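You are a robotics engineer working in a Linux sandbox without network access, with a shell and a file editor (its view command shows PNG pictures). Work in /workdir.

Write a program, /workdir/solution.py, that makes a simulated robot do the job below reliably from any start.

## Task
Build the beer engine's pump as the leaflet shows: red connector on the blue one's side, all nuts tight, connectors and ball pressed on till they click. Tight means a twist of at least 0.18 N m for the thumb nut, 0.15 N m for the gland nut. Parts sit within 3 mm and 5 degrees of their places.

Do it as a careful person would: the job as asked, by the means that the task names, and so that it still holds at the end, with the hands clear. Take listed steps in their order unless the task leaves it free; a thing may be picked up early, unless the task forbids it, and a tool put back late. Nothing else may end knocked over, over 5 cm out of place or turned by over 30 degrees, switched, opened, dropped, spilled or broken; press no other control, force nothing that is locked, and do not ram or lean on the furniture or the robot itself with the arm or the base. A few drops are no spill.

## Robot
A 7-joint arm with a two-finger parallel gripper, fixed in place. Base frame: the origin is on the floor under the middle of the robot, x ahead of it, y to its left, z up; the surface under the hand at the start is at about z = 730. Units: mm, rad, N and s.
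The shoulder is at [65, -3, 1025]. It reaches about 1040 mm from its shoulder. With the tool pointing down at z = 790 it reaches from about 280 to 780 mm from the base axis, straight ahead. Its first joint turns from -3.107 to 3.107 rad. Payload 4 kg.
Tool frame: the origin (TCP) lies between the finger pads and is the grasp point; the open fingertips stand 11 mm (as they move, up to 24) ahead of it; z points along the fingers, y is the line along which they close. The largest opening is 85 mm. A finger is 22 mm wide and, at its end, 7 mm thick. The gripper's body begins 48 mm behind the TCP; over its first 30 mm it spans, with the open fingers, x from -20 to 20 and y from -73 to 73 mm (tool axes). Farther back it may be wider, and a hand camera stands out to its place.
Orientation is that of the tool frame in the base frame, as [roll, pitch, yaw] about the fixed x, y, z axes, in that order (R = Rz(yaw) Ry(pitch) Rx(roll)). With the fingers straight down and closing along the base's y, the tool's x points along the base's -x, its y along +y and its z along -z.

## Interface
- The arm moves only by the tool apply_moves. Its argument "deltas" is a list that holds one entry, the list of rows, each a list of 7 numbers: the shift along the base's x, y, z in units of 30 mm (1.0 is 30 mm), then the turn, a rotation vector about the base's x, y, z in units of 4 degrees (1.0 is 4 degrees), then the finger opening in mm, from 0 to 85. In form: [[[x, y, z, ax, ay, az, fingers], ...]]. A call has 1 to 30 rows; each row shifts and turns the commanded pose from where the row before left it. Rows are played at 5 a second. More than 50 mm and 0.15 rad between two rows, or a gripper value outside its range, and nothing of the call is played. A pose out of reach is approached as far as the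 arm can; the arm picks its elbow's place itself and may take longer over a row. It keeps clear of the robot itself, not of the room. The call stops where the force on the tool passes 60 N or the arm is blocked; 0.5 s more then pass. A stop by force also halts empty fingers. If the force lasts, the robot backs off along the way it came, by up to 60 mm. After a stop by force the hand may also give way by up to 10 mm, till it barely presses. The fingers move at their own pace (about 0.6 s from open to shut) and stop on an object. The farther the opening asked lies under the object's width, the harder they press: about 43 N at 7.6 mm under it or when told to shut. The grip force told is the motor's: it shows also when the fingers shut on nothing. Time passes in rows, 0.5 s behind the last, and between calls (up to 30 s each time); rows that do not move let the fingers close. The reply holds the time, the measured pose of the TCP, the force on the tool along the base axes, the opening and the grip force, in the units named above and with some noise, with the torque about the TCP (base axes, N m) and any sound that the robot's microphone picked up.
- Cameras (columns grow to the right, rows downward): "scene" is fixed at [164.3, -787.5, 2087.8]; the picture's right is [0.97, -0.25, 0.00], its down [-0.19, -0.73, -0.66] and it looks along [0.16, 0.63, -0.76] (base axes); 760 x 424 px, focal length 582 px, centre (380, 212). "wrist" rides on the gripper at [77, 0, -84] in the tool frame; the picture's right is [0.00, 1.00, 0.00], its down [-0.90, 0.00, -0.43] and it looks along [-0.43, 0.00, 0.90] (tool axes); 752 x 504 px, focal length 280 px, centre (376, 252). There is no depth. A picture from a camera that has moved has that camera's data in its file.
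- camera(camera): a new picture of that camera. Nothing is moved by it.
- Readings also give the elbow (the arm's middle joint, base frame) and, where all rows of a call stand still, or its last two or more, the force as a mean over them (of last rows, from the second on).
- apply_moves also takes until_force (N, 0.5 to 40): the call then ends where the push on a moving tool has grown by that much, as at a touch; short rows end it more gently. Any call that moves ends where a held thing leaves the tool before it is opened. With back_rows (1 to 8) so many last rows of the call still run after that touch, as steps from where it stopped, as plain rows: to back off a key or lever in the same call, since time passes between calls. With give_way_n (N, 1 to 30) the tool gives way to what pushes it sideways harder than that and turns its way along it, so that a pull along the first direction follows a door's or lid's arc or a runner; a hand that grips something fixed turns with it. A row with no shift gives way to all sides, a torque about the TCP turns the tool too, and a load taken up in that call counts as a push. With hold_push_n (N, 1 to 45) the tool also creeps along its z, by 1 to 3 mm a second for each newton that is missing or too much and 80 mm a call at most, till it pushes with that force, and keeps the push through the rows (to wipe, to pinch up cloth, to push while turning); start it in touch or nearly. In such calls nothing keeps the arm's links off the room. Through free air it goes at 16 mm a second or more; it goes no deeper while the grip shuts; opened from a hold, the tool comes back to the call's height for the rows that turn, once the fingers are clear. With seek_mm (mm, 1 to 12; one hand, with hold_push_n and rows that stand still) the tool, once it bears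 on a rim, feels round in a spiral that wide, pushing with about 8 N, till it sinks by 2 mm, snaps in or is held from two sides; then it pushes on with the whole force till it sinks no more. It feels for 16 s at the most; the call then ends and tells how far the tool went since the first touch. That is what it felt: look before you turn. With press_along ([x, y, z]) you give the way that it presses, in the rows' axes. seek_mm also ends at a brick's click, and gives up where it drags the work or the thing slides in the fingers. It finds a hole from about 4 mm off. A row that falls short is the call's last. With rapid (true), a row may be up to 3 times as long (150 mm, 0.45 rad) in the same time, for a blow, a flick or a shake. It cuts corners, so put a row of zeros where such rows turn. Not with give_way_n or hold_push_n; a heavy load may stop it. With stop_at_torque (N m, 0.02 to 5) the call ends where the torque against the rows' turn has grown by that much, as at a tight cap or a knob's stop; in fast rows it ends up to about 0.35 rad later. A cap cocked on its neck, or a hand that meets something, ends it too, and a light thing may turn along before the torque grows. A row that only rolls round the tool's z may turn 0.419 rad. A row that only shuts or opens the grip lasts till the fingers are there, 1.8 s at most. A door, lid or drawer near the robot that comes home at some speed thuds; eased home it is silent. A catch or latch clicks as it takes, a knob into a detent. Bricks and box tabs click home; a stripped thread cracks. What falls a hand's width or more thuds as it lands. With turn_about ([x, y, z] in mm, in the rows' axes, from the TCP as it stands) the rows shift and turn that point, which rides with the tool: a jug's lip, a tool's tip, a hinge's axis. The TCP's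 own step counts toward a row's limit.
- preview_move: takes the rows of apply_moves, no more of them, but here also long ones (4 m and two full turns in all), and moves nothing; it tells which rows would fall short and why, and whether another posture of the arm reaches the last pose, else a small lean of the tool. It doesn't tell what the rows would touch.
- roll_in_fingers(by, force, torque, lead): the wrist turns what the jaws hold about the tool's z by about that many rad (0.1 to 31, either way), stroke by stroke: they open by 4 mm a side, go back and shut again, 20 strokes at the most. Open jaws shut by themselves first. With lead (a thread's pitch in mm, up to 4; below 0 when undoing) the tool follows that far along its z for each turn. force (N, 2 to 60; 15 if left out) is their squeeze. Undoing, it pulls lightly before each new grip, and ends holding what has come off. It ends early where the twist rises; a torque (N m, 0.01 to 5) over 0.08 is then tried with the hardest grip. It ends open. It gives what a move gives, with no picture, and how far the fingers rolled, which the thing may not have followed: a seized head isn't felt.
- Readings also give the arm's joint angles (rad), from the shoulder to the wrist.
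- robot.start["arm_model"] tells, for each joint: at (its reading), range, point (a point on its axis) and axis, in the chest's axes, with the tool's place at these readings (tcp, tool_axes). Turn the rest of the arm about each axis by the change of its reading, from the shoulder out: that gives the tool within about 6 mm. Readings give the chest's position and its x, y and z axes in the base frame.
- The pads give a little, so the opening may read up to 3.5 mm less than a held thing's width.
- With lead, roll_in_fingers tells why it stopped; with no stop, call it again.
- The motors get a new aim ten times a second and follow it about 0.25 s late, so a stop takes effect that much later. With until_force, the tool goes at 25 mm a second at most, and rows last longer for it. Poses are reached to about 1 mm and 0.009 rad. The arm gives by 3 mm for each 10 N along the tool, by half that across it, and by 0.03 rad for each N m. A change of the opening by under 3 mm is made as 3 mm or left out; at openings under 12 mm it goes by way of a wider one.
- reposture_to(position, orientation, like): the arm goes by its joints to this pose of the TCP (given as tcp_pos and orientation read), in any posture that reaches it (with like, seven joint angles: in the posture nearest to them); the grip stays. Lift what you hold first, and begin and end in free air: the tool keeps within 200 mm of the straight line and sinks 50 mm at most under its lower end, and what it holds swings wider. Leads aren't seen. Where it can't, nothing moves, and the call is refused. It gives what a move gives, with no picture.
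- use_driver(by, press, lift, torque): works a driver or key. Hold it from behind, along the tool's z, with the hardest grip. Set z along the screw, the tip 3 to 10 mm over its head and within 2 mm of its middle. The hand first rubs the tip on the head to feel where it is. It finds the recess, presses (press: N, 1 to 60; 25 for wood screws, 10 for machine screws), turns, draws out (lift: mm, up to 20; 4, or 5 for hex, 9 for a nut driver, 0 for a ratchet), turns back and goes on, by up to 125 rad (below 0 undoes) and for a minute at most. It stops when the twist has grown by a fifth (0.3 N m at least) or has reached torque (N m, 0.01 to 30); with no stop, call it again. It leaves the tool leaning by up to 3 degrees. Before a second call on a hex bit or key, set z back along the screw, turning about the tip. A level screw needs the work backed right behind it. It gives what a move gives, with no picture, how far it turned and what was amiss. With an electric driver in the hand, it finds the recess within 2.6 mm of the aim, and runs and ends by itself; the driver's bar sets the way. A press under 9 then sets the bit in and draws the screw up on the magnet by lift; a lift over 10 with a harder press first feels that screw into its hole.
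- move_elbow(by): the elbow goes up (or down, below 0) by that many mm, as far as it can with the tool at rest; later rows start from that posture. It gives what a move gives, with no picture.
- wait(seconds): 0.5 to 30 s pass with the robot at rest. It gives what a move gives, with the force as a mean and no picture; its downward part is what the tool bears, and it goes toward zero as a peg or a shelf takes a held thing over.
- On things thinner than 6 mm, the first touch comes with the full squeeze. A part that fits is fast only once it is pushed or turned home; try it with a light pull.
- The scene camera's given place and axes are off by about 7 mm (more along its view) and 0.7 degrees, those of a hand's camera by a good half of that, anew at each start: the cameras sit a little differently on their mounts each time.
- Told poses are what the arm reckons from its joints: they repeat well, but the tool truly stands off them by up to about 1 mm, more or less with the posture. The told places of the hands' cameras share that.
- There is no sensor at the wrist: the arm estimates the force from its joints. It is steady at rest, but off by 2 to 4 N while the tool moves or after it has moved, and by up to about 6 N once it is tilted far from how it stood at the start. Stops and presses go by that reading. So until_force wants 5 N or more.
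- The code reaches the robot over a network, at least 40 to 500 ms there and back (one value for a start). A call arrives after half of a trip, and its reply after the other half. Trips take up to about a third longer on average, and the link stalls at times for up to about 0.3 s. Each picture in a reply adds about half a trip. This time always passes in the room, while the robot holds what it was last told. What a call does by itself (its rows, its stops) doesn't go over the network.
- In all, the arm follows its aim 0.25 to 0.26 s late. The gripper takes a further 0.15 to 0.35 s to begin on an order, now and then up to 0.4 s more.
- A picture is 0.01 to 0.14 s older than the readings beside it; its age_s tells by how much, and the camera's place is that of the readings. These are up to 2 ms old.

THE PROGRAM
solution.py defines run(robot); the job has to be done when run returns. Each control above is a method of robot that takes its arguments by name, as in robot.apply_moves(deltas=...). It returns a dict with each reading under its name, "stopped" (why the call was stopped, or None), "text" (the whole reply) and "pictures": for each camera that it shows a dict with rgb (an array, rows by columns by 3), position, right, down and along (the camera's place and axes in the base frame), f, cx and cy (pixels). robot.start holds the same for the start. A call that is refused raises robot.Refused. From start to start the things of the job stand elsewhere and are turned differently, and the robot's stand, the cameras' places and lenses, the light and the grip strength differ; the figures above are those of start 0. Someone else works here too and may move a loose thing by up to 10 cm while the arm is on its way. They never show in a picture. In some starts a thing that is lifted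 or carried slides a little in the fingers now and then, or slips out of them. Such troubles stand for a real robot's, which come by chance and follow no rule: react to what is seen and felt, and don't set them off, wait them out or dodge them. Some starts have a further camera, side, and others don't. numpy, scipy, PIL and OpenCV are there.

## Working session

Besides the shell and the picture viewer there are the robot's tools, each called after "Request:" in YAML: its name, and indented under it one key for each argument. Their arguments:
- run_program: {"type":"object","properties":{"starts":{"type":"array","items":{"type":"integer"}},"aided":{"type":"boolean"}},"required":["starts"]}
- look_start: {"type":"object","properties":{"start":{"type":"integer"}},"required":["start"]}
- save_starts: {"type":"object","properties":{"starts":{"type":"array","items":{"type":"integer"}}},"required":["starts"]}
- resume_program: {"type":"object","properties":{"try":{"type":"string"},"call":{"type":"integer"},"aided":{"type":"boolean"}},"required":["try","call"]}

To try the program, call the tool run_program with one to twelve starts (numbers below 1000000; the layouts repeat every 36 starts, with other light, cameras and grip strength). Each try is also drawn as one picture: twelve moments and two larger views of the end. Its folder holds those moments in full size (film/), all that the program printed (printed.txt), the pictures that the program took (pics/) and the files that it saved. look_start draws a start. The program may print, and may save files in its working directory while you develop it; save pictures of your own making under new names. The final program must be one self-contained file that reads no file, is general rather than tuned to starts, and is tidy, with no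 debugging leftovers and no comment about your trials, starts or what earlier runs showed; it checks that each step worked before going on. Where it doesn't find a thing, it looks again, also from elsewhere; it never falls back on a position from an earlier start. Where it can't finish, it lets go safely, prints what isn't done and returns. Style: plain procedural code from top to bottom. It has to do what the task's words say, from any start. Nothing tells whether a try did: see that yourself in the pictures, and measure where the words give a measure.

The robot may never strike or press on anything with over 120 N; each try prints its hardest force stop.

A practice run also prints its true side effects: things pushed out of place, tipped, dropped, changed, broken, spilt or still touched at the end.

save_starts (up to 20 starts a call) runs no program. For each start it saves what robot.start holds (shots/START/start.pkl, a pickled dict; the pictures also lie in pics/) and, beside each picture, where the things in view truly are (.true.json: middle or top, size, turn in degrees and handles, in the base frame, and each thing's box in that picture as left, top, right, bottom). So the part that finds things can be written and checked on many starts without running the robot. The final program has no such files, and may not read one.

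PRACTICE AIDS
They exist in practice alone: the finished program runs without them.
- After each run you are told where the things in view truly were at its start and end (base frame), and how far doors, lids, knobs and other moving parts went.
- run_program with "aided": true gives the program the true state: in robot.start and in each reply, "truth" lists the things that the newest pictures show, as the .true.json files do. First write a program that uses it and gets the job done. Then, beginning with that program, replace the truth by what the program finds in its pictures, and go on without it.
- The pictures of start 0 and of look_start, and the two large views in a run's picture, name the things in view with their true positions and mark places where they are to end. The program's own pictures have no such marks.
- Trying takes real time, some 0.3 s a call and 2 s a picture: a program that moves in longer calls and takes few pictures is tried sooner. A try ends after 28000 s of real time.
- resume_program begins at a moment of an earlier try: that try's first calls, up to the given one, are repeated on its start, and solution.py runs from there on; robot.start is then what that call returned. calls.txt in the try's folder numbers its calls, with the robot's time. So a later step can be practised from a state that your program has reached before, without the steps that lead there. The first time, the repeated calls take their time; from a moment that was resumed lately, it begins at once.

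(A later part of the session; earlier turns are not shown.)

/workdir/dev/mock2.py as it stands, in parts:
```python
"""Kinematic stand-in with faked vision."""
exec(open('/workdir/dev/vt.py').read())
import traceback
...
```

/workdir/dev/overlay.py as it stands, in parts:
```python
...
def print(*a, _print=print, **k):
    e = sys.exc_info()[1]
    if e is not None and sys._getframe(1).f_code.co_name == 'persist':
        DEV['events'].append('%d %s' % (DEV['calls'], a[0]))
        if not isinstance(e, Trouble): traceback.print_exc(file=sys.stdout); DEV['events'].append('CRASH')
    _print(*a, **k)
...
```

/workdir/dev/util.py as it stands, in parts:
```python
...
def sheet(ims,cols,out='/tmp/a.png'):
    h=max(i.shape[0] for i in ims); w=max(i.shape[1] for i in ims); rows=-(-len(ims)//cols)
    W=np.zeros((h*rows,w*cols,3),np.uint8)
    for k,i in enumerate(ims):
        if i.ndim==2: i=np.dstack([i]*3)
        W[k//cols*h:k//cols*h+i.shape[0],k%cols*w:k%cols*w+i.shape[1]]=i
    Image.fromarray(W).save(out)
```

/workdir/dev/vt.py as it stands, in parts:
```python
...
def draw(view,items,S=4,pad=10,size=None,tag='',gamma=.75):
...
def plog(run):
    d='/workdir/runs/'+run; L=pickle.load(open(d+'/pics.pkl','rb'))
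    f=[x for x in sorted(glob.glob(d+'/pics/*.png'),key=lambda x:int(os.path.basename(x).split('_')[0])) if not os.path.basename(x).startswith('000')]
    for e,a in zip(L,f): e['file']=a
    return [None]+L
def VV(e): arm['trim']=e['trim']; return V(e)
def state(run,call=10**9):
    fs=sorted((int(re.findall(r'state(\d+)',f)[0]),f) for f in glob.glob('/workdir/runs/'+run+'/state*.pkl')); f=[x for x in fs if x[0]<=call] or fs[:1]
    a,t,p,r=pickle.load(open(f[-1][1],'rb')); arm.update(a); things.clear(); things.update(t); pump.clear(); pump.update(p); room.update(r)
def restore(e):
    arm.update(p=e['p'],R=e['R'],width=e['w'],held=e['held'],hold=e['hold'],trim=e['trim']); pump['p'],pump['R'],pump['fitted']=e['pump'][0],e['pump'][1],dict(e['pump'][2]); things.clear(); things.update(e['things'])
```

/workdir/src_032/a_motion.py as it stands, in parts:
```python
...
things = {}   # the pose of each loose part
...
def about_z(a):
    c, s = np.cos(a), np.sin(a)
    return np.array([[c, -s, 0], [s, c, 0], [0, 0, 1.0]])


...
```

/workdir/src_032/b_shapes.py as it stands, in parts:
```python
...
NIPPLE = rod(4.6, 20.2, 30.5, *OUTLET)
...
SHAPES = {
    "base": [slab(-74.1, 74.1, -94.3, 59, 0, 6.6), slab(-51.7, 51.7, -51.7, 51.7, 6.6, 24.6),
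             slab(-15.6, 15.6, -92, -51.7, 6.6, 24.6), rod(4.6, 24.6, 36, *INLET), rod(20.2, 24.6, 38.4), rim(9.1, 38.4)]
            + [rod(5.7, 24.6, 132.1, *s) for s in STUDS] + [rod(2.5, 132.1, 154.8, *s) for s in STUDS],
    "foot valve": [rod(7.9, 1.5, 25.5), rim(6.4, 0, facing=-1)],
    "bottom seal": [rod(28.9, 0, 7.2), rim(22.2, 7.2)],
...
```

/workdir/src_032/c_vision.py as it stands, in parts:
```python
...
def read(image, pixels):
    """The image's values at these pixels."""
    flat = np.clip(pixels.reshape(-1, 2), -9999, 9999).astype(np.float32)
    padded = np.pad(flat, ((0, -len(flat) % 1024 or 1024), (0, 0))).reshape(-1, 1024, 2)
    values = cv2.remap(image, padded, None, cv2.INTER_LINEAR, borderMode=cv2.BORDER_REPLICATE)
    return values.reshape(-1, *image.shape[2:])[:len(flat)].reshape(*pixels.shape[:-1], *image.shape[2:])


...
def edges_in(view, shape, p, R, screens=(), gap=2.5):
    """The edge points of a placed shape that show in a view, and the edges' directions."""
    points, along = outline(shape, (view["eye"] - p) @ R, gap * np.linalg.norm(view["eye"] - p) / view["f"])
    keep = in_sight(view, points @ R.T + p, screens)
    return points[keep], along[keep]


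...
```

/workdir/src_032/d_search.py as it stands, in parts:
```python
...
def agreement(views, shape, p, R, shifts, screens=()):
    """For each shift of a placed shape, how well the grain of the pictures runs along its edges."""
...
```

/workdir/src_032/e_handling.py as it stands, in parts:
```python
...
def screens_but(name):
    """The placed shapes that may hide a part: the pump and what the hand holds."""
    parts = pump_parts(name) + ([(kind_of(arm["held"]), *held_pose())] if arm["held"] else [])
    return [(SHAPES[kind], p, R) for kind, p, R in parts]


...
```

```bash
cd /workdir; cat src/b_shapes.py src/c_vision.py; cat dev/vt.py; cat dev/ed.py; ls runs/032_start1040 runs/032_start1040/pics | head -30
```

```text
# ---------------------------------------------------------------- the shapes of the parts
# A shape is a list of pieces in the part's own frame: z along its axis, 0 at its bottom.

def rod(radius, low, high, x=0.0, y=0.0):
    return ("rod", radius, low, high, x, y)


def slab(x0, x1, y0, y1, low, high):
    return ("slab", x0, x1, y0, y1, low, high)


def rim(radius, height, x=0.0, y=0.0, facing=1):
    """A circle on a face that looks up (or down), such as the mouth of a hole."""
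    return ("rim", radius, height, x, y, facing)


def globe(radius, height):
    return ("globe", radius, height)


STUDS = [(40, 40), (-40, 40), (-40, -40), (40, -40)]
INLET, OUTLET = (0, -76.5), (0, -39.5)
NIPPLE = rod(4.6, 20.2, 30.5, *OUTLET)
CONNECTOR = [rod(9.3, 0, 29.5), rod(6.4, 29.5, 39.6), rim(5.5, 0, facing=-1)]
SHAPES = {
    "base": [slab(-74.1, 74.1, -94.3, 59, 0, 6.6), slab(-51.7, 51.7, -51.7, 51.7, 6.6, 24.6),
             slab(-15.6, 15.6, -92, -51.7, 6.6, 24.6), rod(4.6, 24.6, 36, *INLET), rod(20.2, 24.6, 38.4), rim(9.1, 38.4)]
            + [rod(5.7, 24.6, 132.1, *s) for s in STUDS] + [rod(2.5, 132.1, 154.8, *s) for s in STUDS],
    "foot valve": [rod(7.9, 1.5, 25.5), rim(6.4, 0, facing=-1)],
    "bottom seal": [rod(28.9, 0, 7.2), rim(22.2, 7.2)],
    "barrel": [("glass", 25.0, 0, 94.8, 0, 0), rim(22, 94.8)],
    "piston": [rod(21.4, 0, 20.6), rod(5, 20.6, 146.3), rod(3.5, 146.3, 157.5)],
    "flap valve": [rod(17.4, 0, 1.5), rod(10.8, 1.5, 10.6), rim(5.7, 10.6), rim(5.7, 0, facing=-1)],
    "top seal": [rod(29.5, 0, 8.9), rim(22.9, 8.9), rim(26, 0, facing=-1)],
    "top block": [slab(-52.1, 52.1, -52.1, 52.1, 7.7, 20.2), rod(11.9, 20.2, 33.9), rim(5.6, 33.9), NIPPLE,
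                  rod(18.6, 0, 7.7), rim(5.5, 0, facing=-1), rim(7.8, 0, facing=-1)]
                 + [rim(3.7, 20.2, *s) for s in STUDS] + [rim(3.7, 7.7, *s, -1) for s in STUDS],
    "thumb nut": [rod(12.5, 5, 14.8), rod(7, 0, 5), rim(3.3, 14.8), rim(3.3, 0, facing=-1)],
    "gland seal": [rod(9.8, 0, 8.4), rim(5.5, 8.4)],
    "gland nut": [rod(16.7, 0, 20.2), rim(5.6, 20.2), rim(12.6, 0, facing=-1)],
    "ball": [rod(7.4, 0, 13.6), globe(10.4, 22.5)],
    "blue connector": CONNECTOR,
    "red connector": CONNECTOR,
}

# Colours against the bench top, as logarithms: red over green, blue over green and brightness,
# then how much each of the three varies.
WHITE = (0.09, 0, 0.6, 0.06, 0.09, 0.22)
COLOURS = {
    "bench": (0, 0, 0, 0.04, 0.045, 0.4), "carton": (0.45, -0.33, 0, 0.13, 0.13, 0.5),
    "paper": (0.11, -0.02, 0.45, 0.05, 0.07, 0.3), "base": WHITE, "piston": WHITE, "top block": WHITE,
    "foot valve": (0.22, -1.1, 0.1, 0.12, 0.3, 0.5), "bottom seal": (0.09, 0.01, -0.7, 0.06, 0.06, 0.3),
    "barrel": (-0.085, 0.025, 0, 0.035, 0.045, 0.45), "flap valve": (-0.56, 0.22, 0, 0.2, 0.1, 0.5),
    "top seal": (-0.46, -0.42, -0.15, 0.16, 0.14, 0.5), "thumb nut": (0.26, -0.52, -0.1, 0.12, 0.26, 1.0),
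    "gland seal": (0.58, -0.5, -0.1, 0.14, 0.2, 0.5), "gland nut": (0.09, 0.04, -0.55, 0.04, 0.05, 0.45),
    "ball": (0.1, -0.01, -0.15, 0.04, 0.05, 0.5), "blue connector": (-0.18, 0.68, -0.15, 0.17, 0.22, 0.5),
    "red connector": (0.88, -0.05, -0.3, 0.35, 0.14, 0.55),
}
# The ring on which a part shows its colour: inner and outer radius, height.
FACES = {
    "base": (12, 48, 24), "foot valve": (0, 6, 22), "bottom seal": (24, 27, 7), "barrel": (0, 20, 10),
    "piston": (7, 19, 20), "flap valve": (7, 15, 6), "top seal": (24.5, 28, 9), "top block": (15, 48, 20),
    "thumb nut": (5, 11, 14), "gland seal": (6.5, 9, 8), "gland nut": (7, 15, 20), "ball": (0, 7, 20),
    "blue connector": (0, 7, 16), "red connector": (0, 7, 16),
}
# The parts that click home. They come lying on their sides; all others come standing.
CLICKING = ("ball", "blue connector", "red connector")
# How a part lies on its side: the tilt of its axis, the height of its middle,
# and where on the axis that middle and the place to grip it are.
LYING = {
    "ball": (1.45, 9.6, 16.5, 22.5), "blue connector": (1.57, 9.3, 14.8, 21), "red connector": (1.57, 9.3, 14.8, 21),
    "foot valve": (1.57, 7.9, 13, 18), "barrel": (1.57, 25, 47, 65), "piston": (1.7, 22.6, 10, 60),
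    "thumb nut": (1.57, 12.5, 10, 10), "gland seal": (1.57, 9.8, 4.2, 4.2), "gland nut": (1.57, 16.7, 10, 12),
}
# The parts that may fall on their heads: the width that the jaws then read on them, and how deep the fingers can go.
OVERTURNING = {"flap valve": (30, 10.6), "top block": (41.5, 7.7), "thumb nut": (25.5, 14.8), "gland nut": (34.5, 20.2)}
# How a standing part is taken: the fingertips' height over its bottom, the opening before, the width that
# the jaws read on it, and the opening that lets it go on the pump.
GRIPS = {
    "base": (28, 58, 41, 58), "foot valve": (18, 32, 16, 25), "bottom seal": (3, 14, 32, 20),
    "barrel": (65, 70, 50.5, 63), "piston": (122, 34, 10, 27), "flap valve": (4.5, 36, 17, 29),
    "top seal": (4.2, 14, 32, 16), "top block": (24, 44, 24, 37), "thumb nut": (7.5, 44, 25.5, 37),
    "gland seal": (2, 36, 16, 29), "gland nut": (9, 52, 34.5, 45), "ball": (15, 38, 20.5, 31),
    "blue connector": (18, 38, 18.5, 31), "red connector": (18, 38, 18.5, 31),
}
# The rubber parts, and how far under that width the jaws are told to go. On all others they are told to shut.
SOFT = {"bottom seal": 0, "top seal": 0, "flap valve": 1, "gland seal": 1}
# The big rubber rings stay round on fingers that are spread inside them.
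RINGS = ("bottom seal", "top seal")


def kind_of(name):
    return name.rstrip(" 1234")


def height_of(kind):
    return max(size[-1] + size[0] if what == "globe" else size[5] if what == "slab" else size[2]
               for what, *size in SHAPES[kind] if what != "rim")


def stance(R):
    """How a part with these axes rests."""
    return "standing" if R[2, 2] > 0.7 else "overturned" if R[2, 2] < -0.7 else "lying"

# ---------------------------------------------------------------- pictures

def aim_camera(view, trim):
    """Sets a view's camera: the place that was told, trimmed by a shift and a turn."""
    view["eye"] = view["told eye"] + view["told axes"] @ trim[:3]
    view["axes"] = view["told axes"] @ turn(trim[3:] / 300)
    return view


def make_view(picture, p, R, opening):
    rgb = picture["rgb"].astype(np.float32)
    light = np.log(cv2.GaussianBlur(rgb, (0, 0), 0.8) + 15)
    gx, gy = cv2.Sobel(light, -1, 1, 0, scale=1 / 8), cv2.Sobel(light, -1, 0, 1, scale=1 / 8)
    grain = np.dstack([(gx * gx - gy * gy).sum(2), (2 * gx * gy).sum(2)])
    power = np.linalg.norm(grain, axis=2)
    floor = 8 * np.median(power[:280]) + 1e-4
    u, _, vt = np.linalg.svd(np.c_[picture["right"], picture["down"], picture["along"]])
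    view = {"rgb": cv2.GaussianBlur(rgb, (0, 0), 0.6), "grain": grain / (power + floor)[..., None],
            "floor": np.sqrt(floor), "told eye": np.array(picture["position"], float), "told axes": u @ vt,
            "f": picture["f"], "centre": np.array([picture["cx"] - 0.5, picture["cy"] - 0.5]),
            "clear": np.zeros(rgb.shape[:2], np.uint8)}
    aim_camera(view, arm["trim"])
    view["clear"][6:-6, 6:-6] = 1
    t, h = finger_reach(opening), opening / 2
    for x, y0, y1, z0, z1 in ((12.5, h - 1, h + 9, t - 38, t + 1.5), (12.5, h + 2, h + 17, t - 40, t - 4),
                              (22, h + 1, h + 30, t - 55, t - 33), (22, 5, h + 42, -80, t - 46), (22, 0, 45, -80, -46)):
        for side in (1, -1):
            corners = np.array([[a, side * b, c] for a in (x, -x) for b in (y0, y1) for c in (z0, z1)])
            cv2.fillConvexPoly(view["clear"], cv2.convexHull(project(view, corners @ R.T + p).astype(np.int32)), 0)
    return view


def look():
    reply = arm["robot"].camera(camera="wrist")
    arm["clicked"] |= "snap" in reply["text"]
    return make_view(reply["pictures"]["wrist"], arm["p"], arm["R"], arm["width"])


def project(view, points):
    local = (points - view["eye"]) @ view["axes"]
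    return view["centre"] + view["f"] * local[..., :2] / np.maximum(local[..., 2:], 0.01)


def read(image, pixels):
    """The image's values at these pixels."""
    flat = np.clip(pixels.reshape(-1, 2), -9999, 9999).astype(np.float32)
    padded = np.pad(flat, ((0, -len(flat) % 1024 or 1024), (0, 0))).reshape(-1, 1024, 2)
    values = cv2.remap(image, padded, None, cv2.INTER_LINEAR, borderMode=cv2.BORDER_REPLICATE)
    return values.reshape(-1, *image.shape[2:])[:len(flat)].reshape(*pixels.shape[:-1], *image.shape[2:])


def light_at(view, pixels):
    return np.log(read(view["rgb"], pixels) + 15)


def hidden(points, eye, shape, slack=0.25):
    """Which points a shape hides from the eye, all in its frame. Glass hides only other things (slack below 0)."""
    ray = eye - points
    ray[abs(ray) < 1e-6] = 1e-6
    out = np.zeros(len(points), bool)
    for what, *size in shape:
        if what == "slab":
            a, b = (np.array(size[0::2]) + slack - points) / ray, (np.array(size[1::2]) - slack - points) / ray
            enter, leave = np.minimum(a, b).max(1), np.maximum(a, b).min(1)
        elif what == "glass" and slack < 0:
            mouth = points[:, :2] + ray[:, :2] * ((size[2] - points[:, 2]) / ray[:, 2])[:, None]
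            through = (np.linalg.norm(mouth, axis=1) < size[0] - 4) & (np.linalg.norm(points[:, :2], axis=1) < size[0] - 3)
            out |= hidden(points, eye, [("rod", *size)], 0.25) & ~through
            continue
        elif what in ("rod", "globe"):
            n, middle = (2, size[3:]) if what == "rod" else (3, (0, 0, size[1]))
            offset, d = points[:, :n] - middle, ray[:, :n]
            nearest = -(offset * d).sum(1) / (d * d).sum(1)
            spare = (size[0] - slack) ** 2 - ((offset + nearest[:, None] * d) ** 2).sum(1)
            half = np.sqrt(np.maximum(spare, 0) / (d * d).sum(1))
            enter, leave = nearest - half, nearest + half
            if what == "rod":
                a, b = (size[1] + slack - points[:, 2]) / ray[:, 2], (size[2] - slack - points[:, 2]) / ray[:, 2]
                enter, leave = np.maximum(enter, np.minimum(a, b)), np.minimum(leave, np.maximum(a, b))
        else:
            continue
        out |= np.maximum(enter, 0) < np.minimum(leave, 1)
    return out


def in_sight(view, points, screens=()):
    """Which points lie in the picture, not under the fingers' outline and not behind the screens (placed shapes)."""
    keep = read(view["clear"], project(view, points)) > 0
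    for shape, p, R in screens:
        keep &= ~hidden((points - p) @ R, (view["eye"] - p) @ R, shape, -1.0)
    return keep


def outline(shape, eye, gap):
    """Points about gap apart on the edges of a shape that the eye can see, and the edges' directions."""
    points, along = [], []

    def circle(middle, radius, axes=np.eye(3)):
        a = np.linspace(0, 2 * np.pi, max(8, int(2 * np.pi * radius / gap)), endpoint=False)
        points.append(middle + radius * np.c_[np.cos(a), np.sin(a), 0 * a] @ axes)
        along.append(np.c_[-np.sin(a), np.cos(a), 0 * a] @ axes)

    def line(a, b):
        n = int(np.linalg.norm(b - a) / gap)
        points.append(a + (b - a) * (np.arange(n)[:, None] + 0.5) / max(n, 1))
        along.append(np.tile((b - a) / np.linalg.norm(b - a), (n, 1)))

    for what, *size in shape:
        if what == "slab":
            corners = np.array([[x, y, z] for x in size[0:2] for y in size[2:4] for z in size[4:6]], float)
            for i in range(8):
                for bit in (1, 2, 4):
                    if not i & bit:
                        line(corners[i], corners[i | bit])
        elif what == "rim":
            if (eye[2] - size[1]) * size[4] > 0.2 * np.linalg.norm(eye - [*size[2:4], size[1]]):
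                circle(np.array([*size[2:4], size[1]]), size[0])
        elif what == "globe":
            middle = np.array([0, 0, size[1]])
            share = (size[0] / np.linalg.norm(eye - middle)) ** 2
            circle(middle + (eye - middle) * share, size[0] * np.sqrt(1 - share), np.linalg.svd([eye - middle])[2][[1, 2, 0]])
        else:
            radius, low, high, x, y = size
            circle(np.array([x, y, low]), radius)
            circle(np.array([x, y, high]), radius)
            away = np.hypot(eye[0] - x, eye[1] - y)
            for side in (1, -1) if away > radius + 0.1 * abs(eye[2] - high) else ():
                edge = [x, y, 0] + radius * heading(np.arctan2(eye[1] - y, eye[0] - x) + side * np.arccos(radius / away))
                line(edge + UP * low, edge + UP * high)
    points, along = np.vstack(points), np.vstack(along)
    ray = (eye - points) / np.linalg.norm(eye - points, axis=1, keepdims=True)
    keep = ~hidden(points, eye, shape) & (abs((ray * along).sum(1)) < 0.97)
    return points[keep], along[keep]


def edges_in(view, shape, p, R, screens=(), gap=2.5):
    """The edge points of a placed shape that show in a view, and the edges' directions."""
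    points, along = outline(shape, (view["eye"] - p) @ R, gap * np.linalg.norm(view["eye"] - p) / view["f"])
    keep = in_sight(view, points @ R.T + p, screens)
    return points[keep], along[keep]


def across(view, points, along):
    """The pixels of edge points, and the unit vectors across the edges there."""
    pixels = project(view, points)
    step = project(view, points + 0.1 * along) - pixels
    return pixels, step[..., ::-1] * [1, -1] / (np.linalg.norm(step, axis=-1, keepdims=True) + 1e-9)


def nearest_edges(view, pixels, normals, reach):
    """How far along each normal the picture's likeliest edge lies, and how plain it is (0 to 1)."""
    steps = np.arange(-2 * reach - 1.5, 2 * reach + 1.6, 0.5)
    lines = pixels[:, None] + steps[:, None] * normals[:, None]
    sideways = (normals[:, ::-1] * [1, -1])[:, None]
    colour = sum(read(view["rgb"], lines + s * sideways) for s in (-1.2, 0, 1.2)) / 3
    slope = np.linalg.norm(colour[:, 2:] - colour[:, :-2], axis=2)
    plain = slope / (colour[:, 1:-1].mean(2) + 15) / view["floor"]
    peak = (slope[:, 1:-1] >= slope[:, 2:]) & (slope[:, 1:-1] > slope[:, :-2])
    worth = peak * plain[:, 1:-1] / (plain[:, 1:-1] + 2) * np.exp(-0.5 * (steps[2:-2] / reach) ** 2)
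    i, best = np.arange(len(pixels)), worth.argmax(1) + 1
    before, top, after = slope[i, best - 1], slope[i, best], slope[i, best + 1]
    offset = steps[best + 1] + 0.25 * np.clip((after - before) / (2 * top - before - after + 1e-6), -1, 1)
    return offset, peak.any(1) * plain[i, best] ** 2 / (plain[i, best] ** 2 + 1)


def fit(shape, p, R, views, slack, screens=(), reaches=(4, 2, 1.2, 1), trim=False):
    """Moves a shape till its edges lie on those of the pictures.

    slack tells how far it may be off: along x, y, z (mm) and about them (rad); 0 holds it.
    With trim, the camera's mount is corrected as well.
    Gives the pose, and the share of the shape's edges that the pictures bear out."""
    slack = np.r_[slack, [8] * 3, [4] * 3] if trim else np.array(slack, float)
    free = np.flatnonzero(slack)
    x, share = np.zeros(len(free)), 0.0

    def placed(x):
        change = np.zeros(len(slack))
        change[free] = x * slack[free]
        for view in views if trim else ():
            aim_camera(view, arm["trim"] + change[6:])
        return p + change[:3], turn(change[3:6]) @ R, change[6:]

    def misses(x):
        q, Q, _ = placed(x)
        return np.concatenate([((project(view, points @ Q.T + q) - found) * normals).sum(1)
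                               for view, points, normals, found, _ in matches])

    for reach in reaches:
        q, Q, _ = placed(x)
        matches = []
        for view in views:
            points, along = edges_in(view, shape, q, Q, screens)
            if len(points) > 5:
                pixels, normals = across(view, points @ Q.T + q, along @ Q.T)
                offset, plain = nearest_edges(view, pixels, normals, reach)
                matches.append((view, points, normals, pixels + offset[:, None] * normals, plain))
        if not matches:
            return p, R, 0.0
        plain = np.concatenate([match[4] for match in matches])
        for _ in range(3):
            miss = misses(x)
            slopes = np.array([(misses(x + 1e-3 * e) - miss) / 1e-3 for e in np.eye(len(x))]).reshape(len(x), len(miss))
            weight = plain / (1 + (miss / (0.6 * reach)) ** 2) / (0.6 + reach) ** 2
            x = x - np.linalg.solve((slopes * weight) @ slopes.T + np.eye(len(x)), (slopes * weight) @ miss + x)
        share = float(np.mean(plain * np.exp(-0.5 * (misses(x) / 0.9) ** 2)))
    q, Q, change = placed(x)
    if trim:
        arm["trim"] = arm["trim"] + change
    return q, Q, share
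import sys,os,json,glob,pickle,time,re; sys.path.insert(0,'/workdir/dev')
import numpy as np,cv2
from util import load,sheet
for f in sorted(glob.glob('/workdir/src/[a-f]_*.py')): exec(compile(open(f).read(),f,'exec'),globals())
np.set_printoptions(precision=2,suppress=True,linewidth=170)
arm['trim']=np.zeros(6); arm['failed poses']=[]
NAME={'pump base':'base','pump barrel':'barrel','rod ball':'ball','inlet connector':'blue connector','outlet connector':'red connector'}
def runlog(d):
    L=json.load(open(d+'/log.json'))['log']; f=[x for x in sorted(glob.glob(d+'/pics/*.png'),key=lambda x:int(os.path.basename(x).split('_')[0])) if not os.path.basename(x).startswith('000')]
    f=f[-len(L):]; return [dict(file=a,tag=l[0],cam=l[1],p=np.array(l[2]),R=Rotation.from_euler('xyz',l[3]).as_matrix(),w=l[4],truth=l[6] if len(l)>6 else None) for a,l in zip(f,L)]
def V(e): return make_view(load(e['file']),e['p'],e['R'],e['w'])
def truepose(t):
    n=NAME.get(t['name'],t['name']); y=np.radians(t['yaw']); c=np.array(t['centre'])
    if n=='base': return np.array([*c[:2],730])+about_z(y)@[0,18.5,0],about_z(y)
    if t['tilt']>60:
        R=about_z(y)@turn([np.radians(t['tilt']),0,0]); return c-R[:,2]*t['size'][2]/2,R
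    return np.array([*c[:2],(t['foot_top_z'][0]+t['foot_top_z'][1]-t['size'][2])/2]),about_z(y)
def alltruth(L):
    T={}
    for e in L:
        for t in e['truth'] or []: T.setdefault((NAME.get(t['name'],t['name']),tuple(t['centre']) if t['name']=='thumb nut' else 0),t)
    return [(k[0],t) for k,t in T.items()]
def draw(view,items,S=4,pad=10,size=None,tag='',gamma=.75):
    P=[];
    for shape,p,R in items:
        pts,_=edges_in(view,shape,p,R,gap=2.5); P.append(project(view,pts@R.T+p))
    A=np.vstack(P)
    if len(A)==0: A=np.array([[376,252.]])
    lo=np.maximum(A.min(0)-pad,0).astype(int); hi=np.minimum(A.max(0)+pad,[752,504]).astype(int)
    if size: S=size/(hi-lo).max()
    im=(255*(view['rgb'][lo[1]:hi[1],lo[0]:hi[0]]/255)**gamma).clip(0,255).astype(np.uint8); im=cv2.resize(im,None,fx=S,fy=S,interpolation=cv2.INTER_CUBIC)
    for u in (A-lo+.5)*S-.5: cv2.circle(im,(int(u[0]*16),int(u[1]*16)),8,(255,0,255),-1,cv2.LINE_AA,4)
    cv2.putText(im,tag,(2,11),0,.4,(255,255,0)); return im
def plog(run):
    d='/workdir/runs/'+run; L=pickle.load(open(d+'/pics.pkl','rb'))
    f=[x for x in sorted(glob.glob(d+'/pics/*.png'),key=lambda x:int(os.path.basename(x).split('_')[0])) if not os.path.basename(x).startswith('000')]
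    for e,a in zip(L,f): e['file']=a
    return [None]+L
def VV(e): arm['trim']=e['trim']; return V(e)
def state(run,call=10**9):
    fs=sorted((int(re.findall(r'state(\d+)',f)[0]),f) for f in glob.glob('/workdir/runs/'+run+'/state*.pkl')); f=[x for x in fs if x[0]<=call] or fs[:1]
    a,t,p,r=pickle.load(open(f[-1][1],'rb')); arm.update(a); things.clear(); things.update(t); pump.clear(); pump.update(p); room.update(r)
def restore(e):
    arm.update(p=e['p'],R=e['R'],width=e['w'],held=e['held'],hold=e['hold'],trim=e['trim']); pump['p'],pump['R'],pump['fitted']=e['pump'][0],e['pump'][1],dict(e['pump'][2]); things.clear(); things.update(e['things'])
A,B,C,D,E_,F=['/workdir/src/'+x for x in 'a_motion.py b_shapes.py c_vision.py d_search.py e_handling.py f_steps.py'.split()]
def sub(f,a,b,n=1):
    s=open(f).read(); assert s.count(a)>=1,(f,a); open(f,'w').write(s.replace(a,b,n))
def fn(f,name,new):
    """replace a whole top-level function"""
    import re
    s=open(f).read(); i=s.index('def '+name+'('); m=re.search(r'\n\n\n(?=\S)|\n\Z',s[i:]); j=i+m.start()
    new=new.strip('\n')
    open(f,'w').write(s[:i]+new+s[j:] if new else s[:i].rstrip('\n')+s[j:])
runs/032_start1040:
calls.txt
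film
film.png
out.txt
pics
pics.pkl
printed.txt
solution.py
state124.pkl
state151.pkl
state182.pkl
state211.pkl
state233.pkl
state255.pkl
state277.pkl
state299.pkl
state321.pkl
state36.pkl
state67.pkl
state96.pkl

runs/032_start1040/pics:
000_scene.json
000_scene.png
000_side.json
000_side.png
000_wrist.json
000_wrist.png
005_wrist.json
```

```bash
cd /workdir; cat > dev/t50.py <<'E'
exec(open('/workdir/dev/vt.py').read())
L=plog('032_start1040'); state('032_start1040')
ims=[]
for i in range(57,67):
    e=L[i]; restore(e); v=VV(e)
    p,R=things['top block']
    sc=[agreement([v],[NIPPLE],p,R@about_z(q*np.pi/2),np.zeros((1,3)),screens_but('top block'))[0] for q in range(4)]
    n=[len(edges_in(v,[NIPPLE],p,R@about_z(q*np.pi/2),screens_but('top block'),4.0)[0]) for q in range(4)]
    print(i,e.get('tag'),e['p'],p,np.degrees(np.arctan2(R[1,0],R[0,0])).round(1),np.array(sc),n)
    if i in (59,60,61,62): ims.append(draw(v,[(SHAPES['top block'],p,R)],size=600,pad=40,tag=str(i)))
sheet(ims,2)
E
python3 dev/t50.py; cat src/f_steps.py
```

```text
57 top seal:seen_in_place/inspect/look_from/look [437.6 183.  957. ] [782.16 185.68 730.  ] -7.8 [ 0.54  0.   -0.   -0.03] [15, 0, 10, 15]
58 top seal:seen_in_place/inspect/look_from/look [426.6 204.2 956.5] [782.16 185.68 730.  ] -7.8 [0. 0. 0. 0.] [0, 0, 0, 0]
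59 top block:take_standing/move_aside/take_anyhow/take/look_from/look [760.2 171.6 900.5] [782.16 185.68 730.  ] -7.8 [ 0.64 -0.03  0.02 -0.01] [16, 12, 12, 16]
60 top block:take_standing/move_aside/take_anyhow/take/look [780.3 185.2 803.1] [781.04 185.63 730.  ] -7.9 [ 0.   -0.02  0.06 -0.  ] [0, 22, 21, 6]
61 top block:take_standing/move_aside/take_anyhow/take/look_from/look [764.8 164.7 901.5] [780.81 185.51 730.  ] 172.1 [ 0.01  0.    0.57 -0.  ] [12, 16, 16, 12]
62 top block:take_standing/move_aside/take_anyhow/take/look_from/look [759.  171.3 901.9] [780.94 185.31 730.  ] -7.9 [ 0.55  0.01 -0.   -0.01] [16, 12, 12, 16]
63 top block:take_standing/move_aside/take_anyhow/take/look [780.6 185.2 803. ] [780.91 185.42 730.  ] -7.8 [ 0.   -0.01  0.01 -0.01] [0, 22, 21, 4]
64 top block:take_standing/move_aside/take_anyhow/take/look_from/look [765.2 164.9 901.9] [780.83 185.39 730.  ] 172.1 [ 0.01 -0.    0.52  0.01] [12, 16, 16, 12]
65 top block:take_standing/move_aside/take_anyhow/take/look_from/look [759.8 171.3 901.6] [781.03 185.24 730.  ] -7.9 [ 0.55 -0.02 -0.   -0.  ] [16, 12, 12, 16]
66 top block:take_standing/move_aside/take_anyhow/take/look [780.  185.  802.7] [780.97 185.46 730.  ] -7.9 [ 0.    0.    0.04 -0.  ] [0, 22, 21, 7]

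# ---------------------------------------------------------------- the pump

# The leaflet's steps: the part, its spot on the pump, the height at which its bottom meets the pump,
# and the height at which it ends.
STEPS = [("foot valve", (0, 0), 41, 26), ("bottom seal", (0, 0), 52, 26), ("barrel", (0, 0), 54, 34),
         ("piston", (0, 0), 130, 41), ("flap valve", (0, 0), 201, 63), ("top seal", (0, 0), 130, 123),
         ("top block", (0, 0), 201, 123.5)]
STEPS += [(f"thumb nut {n + 1}", STUDS[corner], 156, 144) for n, corner in enumerate((0, 2, 1, 3))]
STEPS += [("gland seal", (0, 0), 201, 158), ("gland nut", (0, 0), 201, 150), ("blue connector", INLET, 38, 26),
          ("red connector", OUTLET, 156, 144), ("ball", (0, 0), 201, 188)]
# The heights from which some parts fall into place, since the fingers cannot follow them.
DROPS = {"bottom seal": 35, "flap valve": 160, "top seal": 124.5}
ROD_END = [rod(5, 125, 146.3), rod(3.5, 146.3, 157.5)]
LEADS = {"thumb nut": 1.0, "gland nut": 1.5}
TWIST = 0.3


def refit_pump(views, slack=4.0):
    """Fits the base anew to these views. Gives how far it has shifted, or None where it does not show."""
    p, R, share = fit(SHAPES["base"], pump["p"], pump["R"], views, [slack, slack, 0, 0, 0, slack / 100], screens_but("base"))
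    if share < 0.4:
        return None
    moved = np.linalg.norm(p - pump["p"]) + 60 * np.linalg.norm(R - pump["R"])
    pump["p"], pump["R"] = p, R
    return moved


def inspect(height, swings=(-0.9, 0.9)):
    """Looks at the pump from two sides and takes its place from that; searches for it if it has been moved."""
    for distance in (190, 330, 420):
        a, grip = bearing(pump["p"]), None if arm["held"] else 60
        pump["views"] = look_from([viewpoint(on_pump(0, 0, height), distance, a + swing, 0, 0.33)
                                   for swing in sorted(swings, key=lambda s: abs(wrap(a + s - yaw_of(arm["R"]))))], grip)
        if refit_pump(pump["views"]) is not None:
            return
        shifts = cells([0, 0], 120, 3, -TABLE).reshape(-1, 3)
        turned = [about_z(a) @ pump["R"] for a in np.arange(-0.6, 0.61, 0.1)]
        scores = np.array([agreement(pump["views"], SHAPES["base"], pump["p"], R, shifts, screens_but("base")) for R in turned])
        i, j = np.unravel_index(scores.argmax(), scores.shape)
        before = pump["p"], pump["R"]
        pump["p"], pump["R"] = pump["p"] + shifts[j], turned[i]
        if refit_pump(pump["views"]) is not None:
            return
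        pump["p"], pump["R"] = before
    raise Trouble("the pump is not to be seen")


def survey():
    """Finds the bench, the base and the parts, and trims the camera's mount on the base."""
    rise(max(1090 - arm["p"][2], 1))
    things.clear()
    pump.pop("p", None)
    change_posture(polar(-0.45, 420, 1090), hand_axes(-0.45, 0.3))
    ring = [-0.45, 0, 0.45, 0.9, 1.35]
    views = look_from([(polar(a, 400, 1040), hand_axes(a, 0.5)) for a in ring]
                      + [(polar(a, 580, 1045), hand_axes(a, 0.65)) for a in ring[::-1]], 85)
    learn_bench(views)
    map_room(views)
    p, R, sure = search("base", views, [520, 200], 550)
    if sure < 0.36:
        views += sweep()
        p, R, sure = search("base", views, [520, 200], 550)
        if sure < 0.36:
            raise Trouble("the pump's base is not to be found")
    pump["p"], pump["R"] = p, R
    poses = [viewpoint(p + UP * 40, distance, bearing(p) + swing, lean) for swing, lean, distance in (
        (-2.6, 0, 380), (-1.57, 0, 300), (-0.7, 0.5, 370), (0, 0, 300), (0.7, 0.5, 330), (1.57, 0, 300), (2.6, 0, 320))]
    close = look_from([(np.array([*q[:2], max(q[2], TABLE + 215)]), Q) for q, Q in poses], 85)
    for tries_left in (1, 0):
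        trim = arm["trim"]
        p, R, share = fit(SHAPES["base"], p, R, close, [10, 10, 0, 0, 0, 0.1], reaches=(8, 6, 4, 3, 2, 1.5, 1.2, 1), trim=True)
        if share > 0.55:
            break
        if not tries_left:
            raise Trouble("the pump's base does not keep its place")
        arm["trim"] = trim
        inspect(40)
        close = look_from([(q + pump["p"] - p, Q) for q, Q in poses], 85)
        p, R = pump["p"], pump["R"]
    pump["p"], pump["R"], pump["views"] = p, R, close
    views = [aim_camera(view, arm["trim"]) for view in views + close]
    map_room(views)
    names = sorted((step[0] for step in STEPS), key=lambda name: name in ("barrel", "ball"))
    for more_views in (list, sweep):
        if len(things) < len(names):
            views, layers = views + more_views(), {}
            for name in (name for name in names if name not in things):
                p, R, sure = search(name, views, *IN_REACH, layers)
                if sure_enough(kind_of(name), sure):
                    things[name] = p, R


def within_reach(p, R):
    """Whether the hand can work on a pump that stands so."""
    a, tab = bearing(p), np.arctan2(R[1, 0], R[0, 0]) - np.pi / 2
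    poses = [(p + UP * 310, hand_axes(a))] + [(p + R @ [*stud, 222], hand_axes(a)) for stud in STUDS]
    blue = any(reachable(p + R @ [*INLET, 180], hand_axes(tab + off, -0.15)) for off in (0, 0.3, -0.3))
    return blue and all(reachable(*pose) for pose in poses)


def draw_base_nearer():
    """Where the base stands too far off, slides it nearer by as little as will do."""
    for _ in range(3):
        p, R = pump["p"], pump["R"]
        if within_reach(p, R):
            return
        choices = []
        for far, off, spin in np.ndindex(15, 7, 5):
            q, Q = p - (far + 1) * 10 * heading(bearing(p) + (off - 3) * 0.25), about_z((spin - 2) * 0.15) @ R
            if within_reach(q + 5 * heading(bearing(q)), Q):
                swept = [columns_of("base", (p + q) / 2, R)[0], columns_of("base", q, Q)[0]]
                rim_points = outline(SHAPES["base"][:1], UP * 999, 8)[0] @ Q.T + q
                blocking = [name for name, pose in things.items() if gap_to(
                    outline(SHAPES[kind_of(name)], pose[1][2] * 999 + 1, 8)[0] @ pose[1].T * [1, 1, 0] + pose[0] * [1, 1, 0]
                    + UP * TABLE, swept) < 14]
                if gap_to(rim_points, room["columns"]) > 10:
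                    choices.append((10 * far + 8 * abs(spin - 2) + 12 * len(blocking), q, Q, blocking))
        _, q, Q, blocking = min(choices, key=lambda one: one[0])
        room["kept free"] = columns_of("base", q, Q)
        for name in blocking:
            move_aside(name)
        room["kept free"] = []
        things["base"] = p, R
        gripped = take("base", lambda: any_grasp("base"))
        p, R = things.pop("base")
        if not gripped:
            raise Trouble("the hand cannot get at the base")
        arm["held"] = None
        move(*hand_for(q, Q), step=4)
        p, R = held_pose()
        pump["p"], pump["R"] = np.array([p[0], p[1], TABLE]), about_z(np.arctan2(R[1, 0], R[0, 0]))
        let_go(arm["opening"], 150)
        inspect(40)


def clear_pump():
    """Puts aside the parts that the hand could not get at once the pump has grown."""
    for n, (name, *_) in enumerate(STEPS):
        if name in things and np.linalg.norm(things[name][0] - pump["p"]) < 250:
            pump["fitted"] = {other: np.array([*spot, seat]) for other, spot, _, seat in STEPS[:n]}
            hemmed_in = any_grasp(name) is None
            pump["fitted"] = {}
            if hemmed_in and any_grasp(name):
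                move_aside(name)


# ---------------------------------------------------------------- fitting a part

def fitting_poses(kind, t, A, point, spins=None):
    """Tool poses that set a part, held with its bottom at t and the axes A, upright on a point of the pump."""
    if kind == "top block":
        axes = [pump["R"]]
    else:
        axes = [about_z(yaw) @ pump["R"] @ levelled(A) for yaw in ROUND]
    return [(point - B @ A.T @ t, B @ A.T, max(GRIPS[kind][2:])) for B in axes]


def best_fitting(kind, t, A, spot, entry, seat):
    """The tool's pose at the part's deepest point, with the hand turned clear of the pump."""
    point = on_pump(*spot, DROPS.get(kind, seat))
    columns = [one for one in obstacles() if np.hypot(one[0] - point[0], one[1] - point[1]) > 5 or one[4]]
    headroom = max(entry, 201 * (kind == "top seal")) + 25 - (point[2] - TABLE)
    return best_pose(fitting_poses(kind, t, A, point), columns, headroom, -0.5)


def take_to_fit(name, spot, entry, seat):
    """Takes a part with the least lean that lets the hand fit it."""
    kind = kind_of(name)
    if kind == "top block":
        return take_standing(name, 0, lambda both: best_fitting(
            kind, standing_hold(kind, 0), both[1][1].T @ both[0][1], spot, entry, seat))
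    for lean in (-0.15, -0.2, -0.1, -0.3, 0, -0.36) if kind == "blue connector" else (0, 0.15, 0.3):
        if best_fitting(kind, standing_hold(kind, lean), hand_axes(0, lean).T, spot, entry, seat):
            return take_standing(name, lean)
    raise Trouble("the hand has no room at the pump")


def sight(kind, spot, views):
    """Where the pictures show the thing that this part goes on or into, in the pump's own x and y."""
    if kind in ("piston", "top seal"):
        owner, shape, offset = "barrel", SHAPES["barrel"], (0, 0)
    elif kind == "red connector":
        owner, shape, offset = "top block", [NIPPLE], OUTLET
    elif kind == "thumb nut":
        owner, shape, offset = "base", [rod(2.5, 144, 154.8, *spot)], spot
    elif kind == "blue connector":
        owner, shape, offset = "base", [rod(4.6, 24.6, 36, *spot)], spot
    elif "piston" in pump["fitted"]:
        owner, shape, offset = "piston", ROD_END, (0, 0)
    else:
        owner, shape, offset = "base", [rod(20.2, 24.6, 38.4), rim(9.1, 38.4)], (0, 0)
    before = on_pump(*pump["fitted"].get(owner, (0, 0, 0)))
    p, _, share = fit(shape, before, pump["R"], views, [1.5, 1.5, 0, 0, 0, 0], screens_but(owner))
    place = ((p if share > 0.3 else before) - pump["p"]) @ pump["R"]
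    if owner != "base":
        pump["fitted"][owner] = place
    return place[:2] + offset


def height_held():
    return held_pose()[0][2] - TABLE


def hold_at(xy, height, step=12.0):
    """Sets the held part upright over a spot of the pump, its bottom at this height."""
    A = held_pose()[1]
    A = pump["R"] if arm["held"] == "top block" else turn(np.cross(A[:, 2], UP)) @ A
    p, R = hand_for(on_pump(*xy, height), A)
    if move(p, R, step=step, until_force=10):
        return False
    settle(p, R, arm["hold"][0])
    return True


def lower(height, force=7, step=3.0):
    """Lowers the held part till its bottom is at this height or it meets something."""
    shift(UP * (height - height_held()), step=step, until_force=force)
    return height_held()


def bring(name, spot, entry, seat):
    """Carries the held part over its spot and measures both. Gives the spot as it is seen."""
    kind = kind_of(name)
    for _ in range(3):
        pose = best_fitting(kind, *arm["hold"], spot, entry, seat)
        if pose is None:
            raise Trouble("the hand has no room at the pump")
        over = max(entry + 25, 165 if entry < 60 and spot == (0, 0) else 0, 215 * (kind == "top seal"))
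        travel(drawn_in(pose[0], pose[1], TABLE + over - (pose[1] @ arm["hold"][0])[2]), pose[1])
        view = look()
        follow_slide(view)
        before = pump["p"], pump["R"]
        moved = refit_pump([view])
        pump["p"], pump["R"] = before
        if kind == "top block" or moved is not None and moved < 4:
            break
        inspect(entry)
    views = pump["views"] + [view]
    xy = sight(kind, spot, views)
    if over > entry + 25:
        hold_at(xy, entry + 22, 20)
        views.append(look())
        follow_slide(views[-1])
        xy = sight(kind, spot, views)
    return xy


def feel_in(xy, start, aim, enough, force=7):
    """Lowers the held part from start toward aim; where it stops above enough, tries again a little to each side."""
    for n in range(20):
        off = 0.55 * np.sqrt(n) * heading(2.4 * n)[:2]
        if hold_at(xy + off, start) and lower(aim, force) < enough:
            return xy + off
        stuck = height_held()
        shift(UP * 4, step=4)
        start = min(start, stuck + 3)
        if n % 3 == 0:
            follow_slide(look())
    raise Trouble("it does not go on")


def screw_tight(kind):
    """Turns the nut between the fingers till its twist has risen. Gives how far the fingers rolled for that."""
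    rolled = 0.0
    for _ in range(8):
        reply = note(arm["robot"].roll_in_fingers(by=31, force=15, torque=TWIST, lead=LEADS[kind]), True)
        arm["grip"] = min(arm["width"], 85.0)
        rolled += reply["fingers rolled"]
        if "twist" in reply["text"]:
            return rolled
        if arm["width"] < GRIPS[kind][2] - 4:
            break
    return np.inf


def press(forces):
    """Presses down, harder each time, till a click is heard."""
    for force in forces:
        play([(arm["aim p"], arm["aim R"])] * 6, hold_push_n=force, press_along=[0, 0, -1])
        if arm["clicked"]:
            break
    shift(UP * np.clip(0.25 * arm["force"][2], 0, 10))


def seen_in_place(name, swings=(-0.9, 0.9)):
    """Looks where a fitted part has come to rest. Tells whether it shows on its seat."""
    kind, place = kind_of(name), pump["fitted"][name]
    inspect(min(place[2] + height_of(kind), 170), swings)
    views, others = pump["views"], screens_but(name)
    fits = [fit(SHAPES[kind], on_pump(*place) + UP * up, pump["R"], views, [1.5, 1.5, 2, 0.05, 0.05, 0.02], others, (3, 2, 1.2, 1))
            for up in (0, 4)]
    p, R, share = max(fits, key=lambda one: one[2])
    if share < 0.47 or kind in SOFT and paint(views, kind, p, R, others) < 0.15:
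        return False
    place[:2] = ((p - pump["p"]) @ pump["R"])[:2]
    return True


def tighten_again(name):
    """Grips a nut on the pump and turns it till it is tight. Tells whether it was so already."""
    kind, (x, y, seat) = kind_of(name), pump["fitted"][name]
    hold = standing_hold(kind, 0), hand_axes(0).T
    pose = best_fitting(kind, *hold, (x, y), seat + 5, seat)
    if pose is None:
        raise Trouble("the hand has no room at the pump")
    p, R, opening = pose
    travel(p + UP * 25, R, opening)
    pump["views"].append(look())
    p = on_pump(*sight(kind, (x, y), pump["views"]), seat) - R @ hold[0]
    if move(p, R, step=5, until_force=10):
        inspect(seat)
        raise Trouble("the hand does not get round it")
    settle(p, R)
    rolled = screw_tight(kind)
    let_go(opening, 30)
    if rolled == np.inf:
        raise Trouble("it does not get tight")
    return rolled < 1.5


def tighten_all(kind):
    """Goes round the nuts of a kind till none gives any more, since each lets the others loosen a little."""
    for _ in range(3):
        if all([tighten_again(name) for name in pump["fitted"] if kind_of(name) == kind]):
            break


def press_home(name):
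    """Presses on a part's top with the shut fingertips."""
    kind, (x, y, seat) = kind_of(name), pump["fitted"][name]
    top = on_pump(x, y, seat + height_of(kind))
    for lean in (0, -0.15, -0.3):
        axes = [hand_axes(yaw, lean) for yaw in ROUND + np.arctan2(pump["R"][1, 0], pump["R"][0, 0])]
        tip = np.array([-np.sign(lean) * 6, 0, finger_reach(0)])
        pose = best_pose([(top - R @ tip, R, 0) for R in axes], obstacles(name), 30, 0.0)
        if pose:
            travel(pose[0] + UP * 22, pose[1], 0)
            move(pose[0], step=3, until_force=7)
            press((20, 30, 40))
            return rise(25)
    raise Trouble("the hand has no room at the pump")


def put_on(name, spot, entry, seat):
    """Fetches a part, feels it into its place and makes it fast there."""
    kind = kind_of(name)
    take_to_fit(name, spot, entry, seat)
    xy = bring(name, spot, entry, seat)
    arm["clicked"] = False
    if kind in DROPS:
        xy = feel_in(xy, entry + 3, DROPS[kind], DROPS[kind] + 5, 6)
    elif kind == "top block":
        feel_in(xy, entry + 3, 153, 156, 8)
        xy = feel_in(np.zeros(2), 153, seat - 4, seat + 8, 10)
    elif kind in LEADS:
        xy = feel_in(xy, entry + 3, seat, seat + 9, 6)
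    elif kind in CLICKING:
        xy = feel_in(xy, entry + 3, seat, entry - 3.5, 8)
    else:
        xy = feel_in(xy, entry + 3, seat - 3, seat + (3.3 if kind == "barrel" else 8))
    if kind in CLICKING:
        press((18, 25))
    del things[name]
    pump["fitted"][name] = np.array([*xy, seat])
    arm["held"] = None
    if kind in LEADS:
        if np.linalg.norm(arm["hold"][0] - standing_hold(kind, 0)) > 2.5:
            R = hand_axes(yaw_of(arm["R"]))
            p = held_pose()[0] - R @ standing_hold(kind, 0)
            set_grip(GRIPS[kind][3])
            move(p, R)
            settle(p, R)
        screw_tight(kind)
    let_go(GRIPS[kind][3], 25)


def do_step(name, spot, entry, seat):
    """One step of the leaflet, with its checks."""
    kind = kind_of(name)
    if name not in pump["fitted"]:
        put_on(name, spot, entry, seat)
    if not (seen_in_place(name) or arm["clicked"] or seen_in_place(name, (-2.2, -0.75, 0.75, 2.2))):
        del pump["fitted"][name]
        fallen[name] = pump["p"]
        raise Trouble("it does not show in its place")
    if name in ("thumb nut 4", "gland nut"):
        tighten_all(kind)
    if kind in CLICKING and not arm["clicked"]:
        press_home(name)
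        if not arm["clicked"]:
            raise Trouble("it did not click")


# ---------------------------------------------------------------- the job

def free_hand():
    """Gets the hand clear and sets down what it still holds."""
    if not arm["held"] and arm["reply"]["grip_force"] > 3:
        set_grip(min(arm["width"] + 12, 85))
    rise(30)
    if arm["held"] and not set_down(as_held):
        raise Trouble("there is no room to set it down")
    room["kept free"] = []
    things.pop("base", None)


def persist(what, action, *arguments):
    """Tries an action a few times; after a mishap it frees the hand and finds what fell. Tells whether it came off."""
    for attempt in range(6):
        try:
            if attempt:
                free_hand()
                for name in [name for name in fallen if name not in things and name not in pump["fitted"]]:
                    find(name)
            action(*arguments)
            return True
        except Exception as trouble:
            print(f"{what}: {trouble}")
    return False


def run(robot):
    arm.update({"robot": robot, "held": None, "grip": 85.0, "clicked": False, "trim": np.zeros(6), "failed poses": []})
    pump.update({"fitted": {}})
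    room.update({"columns": [], "kept free": []})
    note(robot.start, True)
    not_done = [step[0] for step in STEPS]
    if persist("looking over the bench", survey):
        persist("drawing the base nearer", draw_base_nearer)
        persist("making room round the base", clear_pump)
        for name, *place in STEPS:
            if persist(name, do_step, name, *place):
                not_done.remove(name)
            elif name not in pump["fitted"]:
                break
    persist("freeing the hand", free_hand)
    persist("lifting the hand", rise, 70)
    print("Not done: " + ", ".join(not_done) if not_done else "The pump is built.")
```

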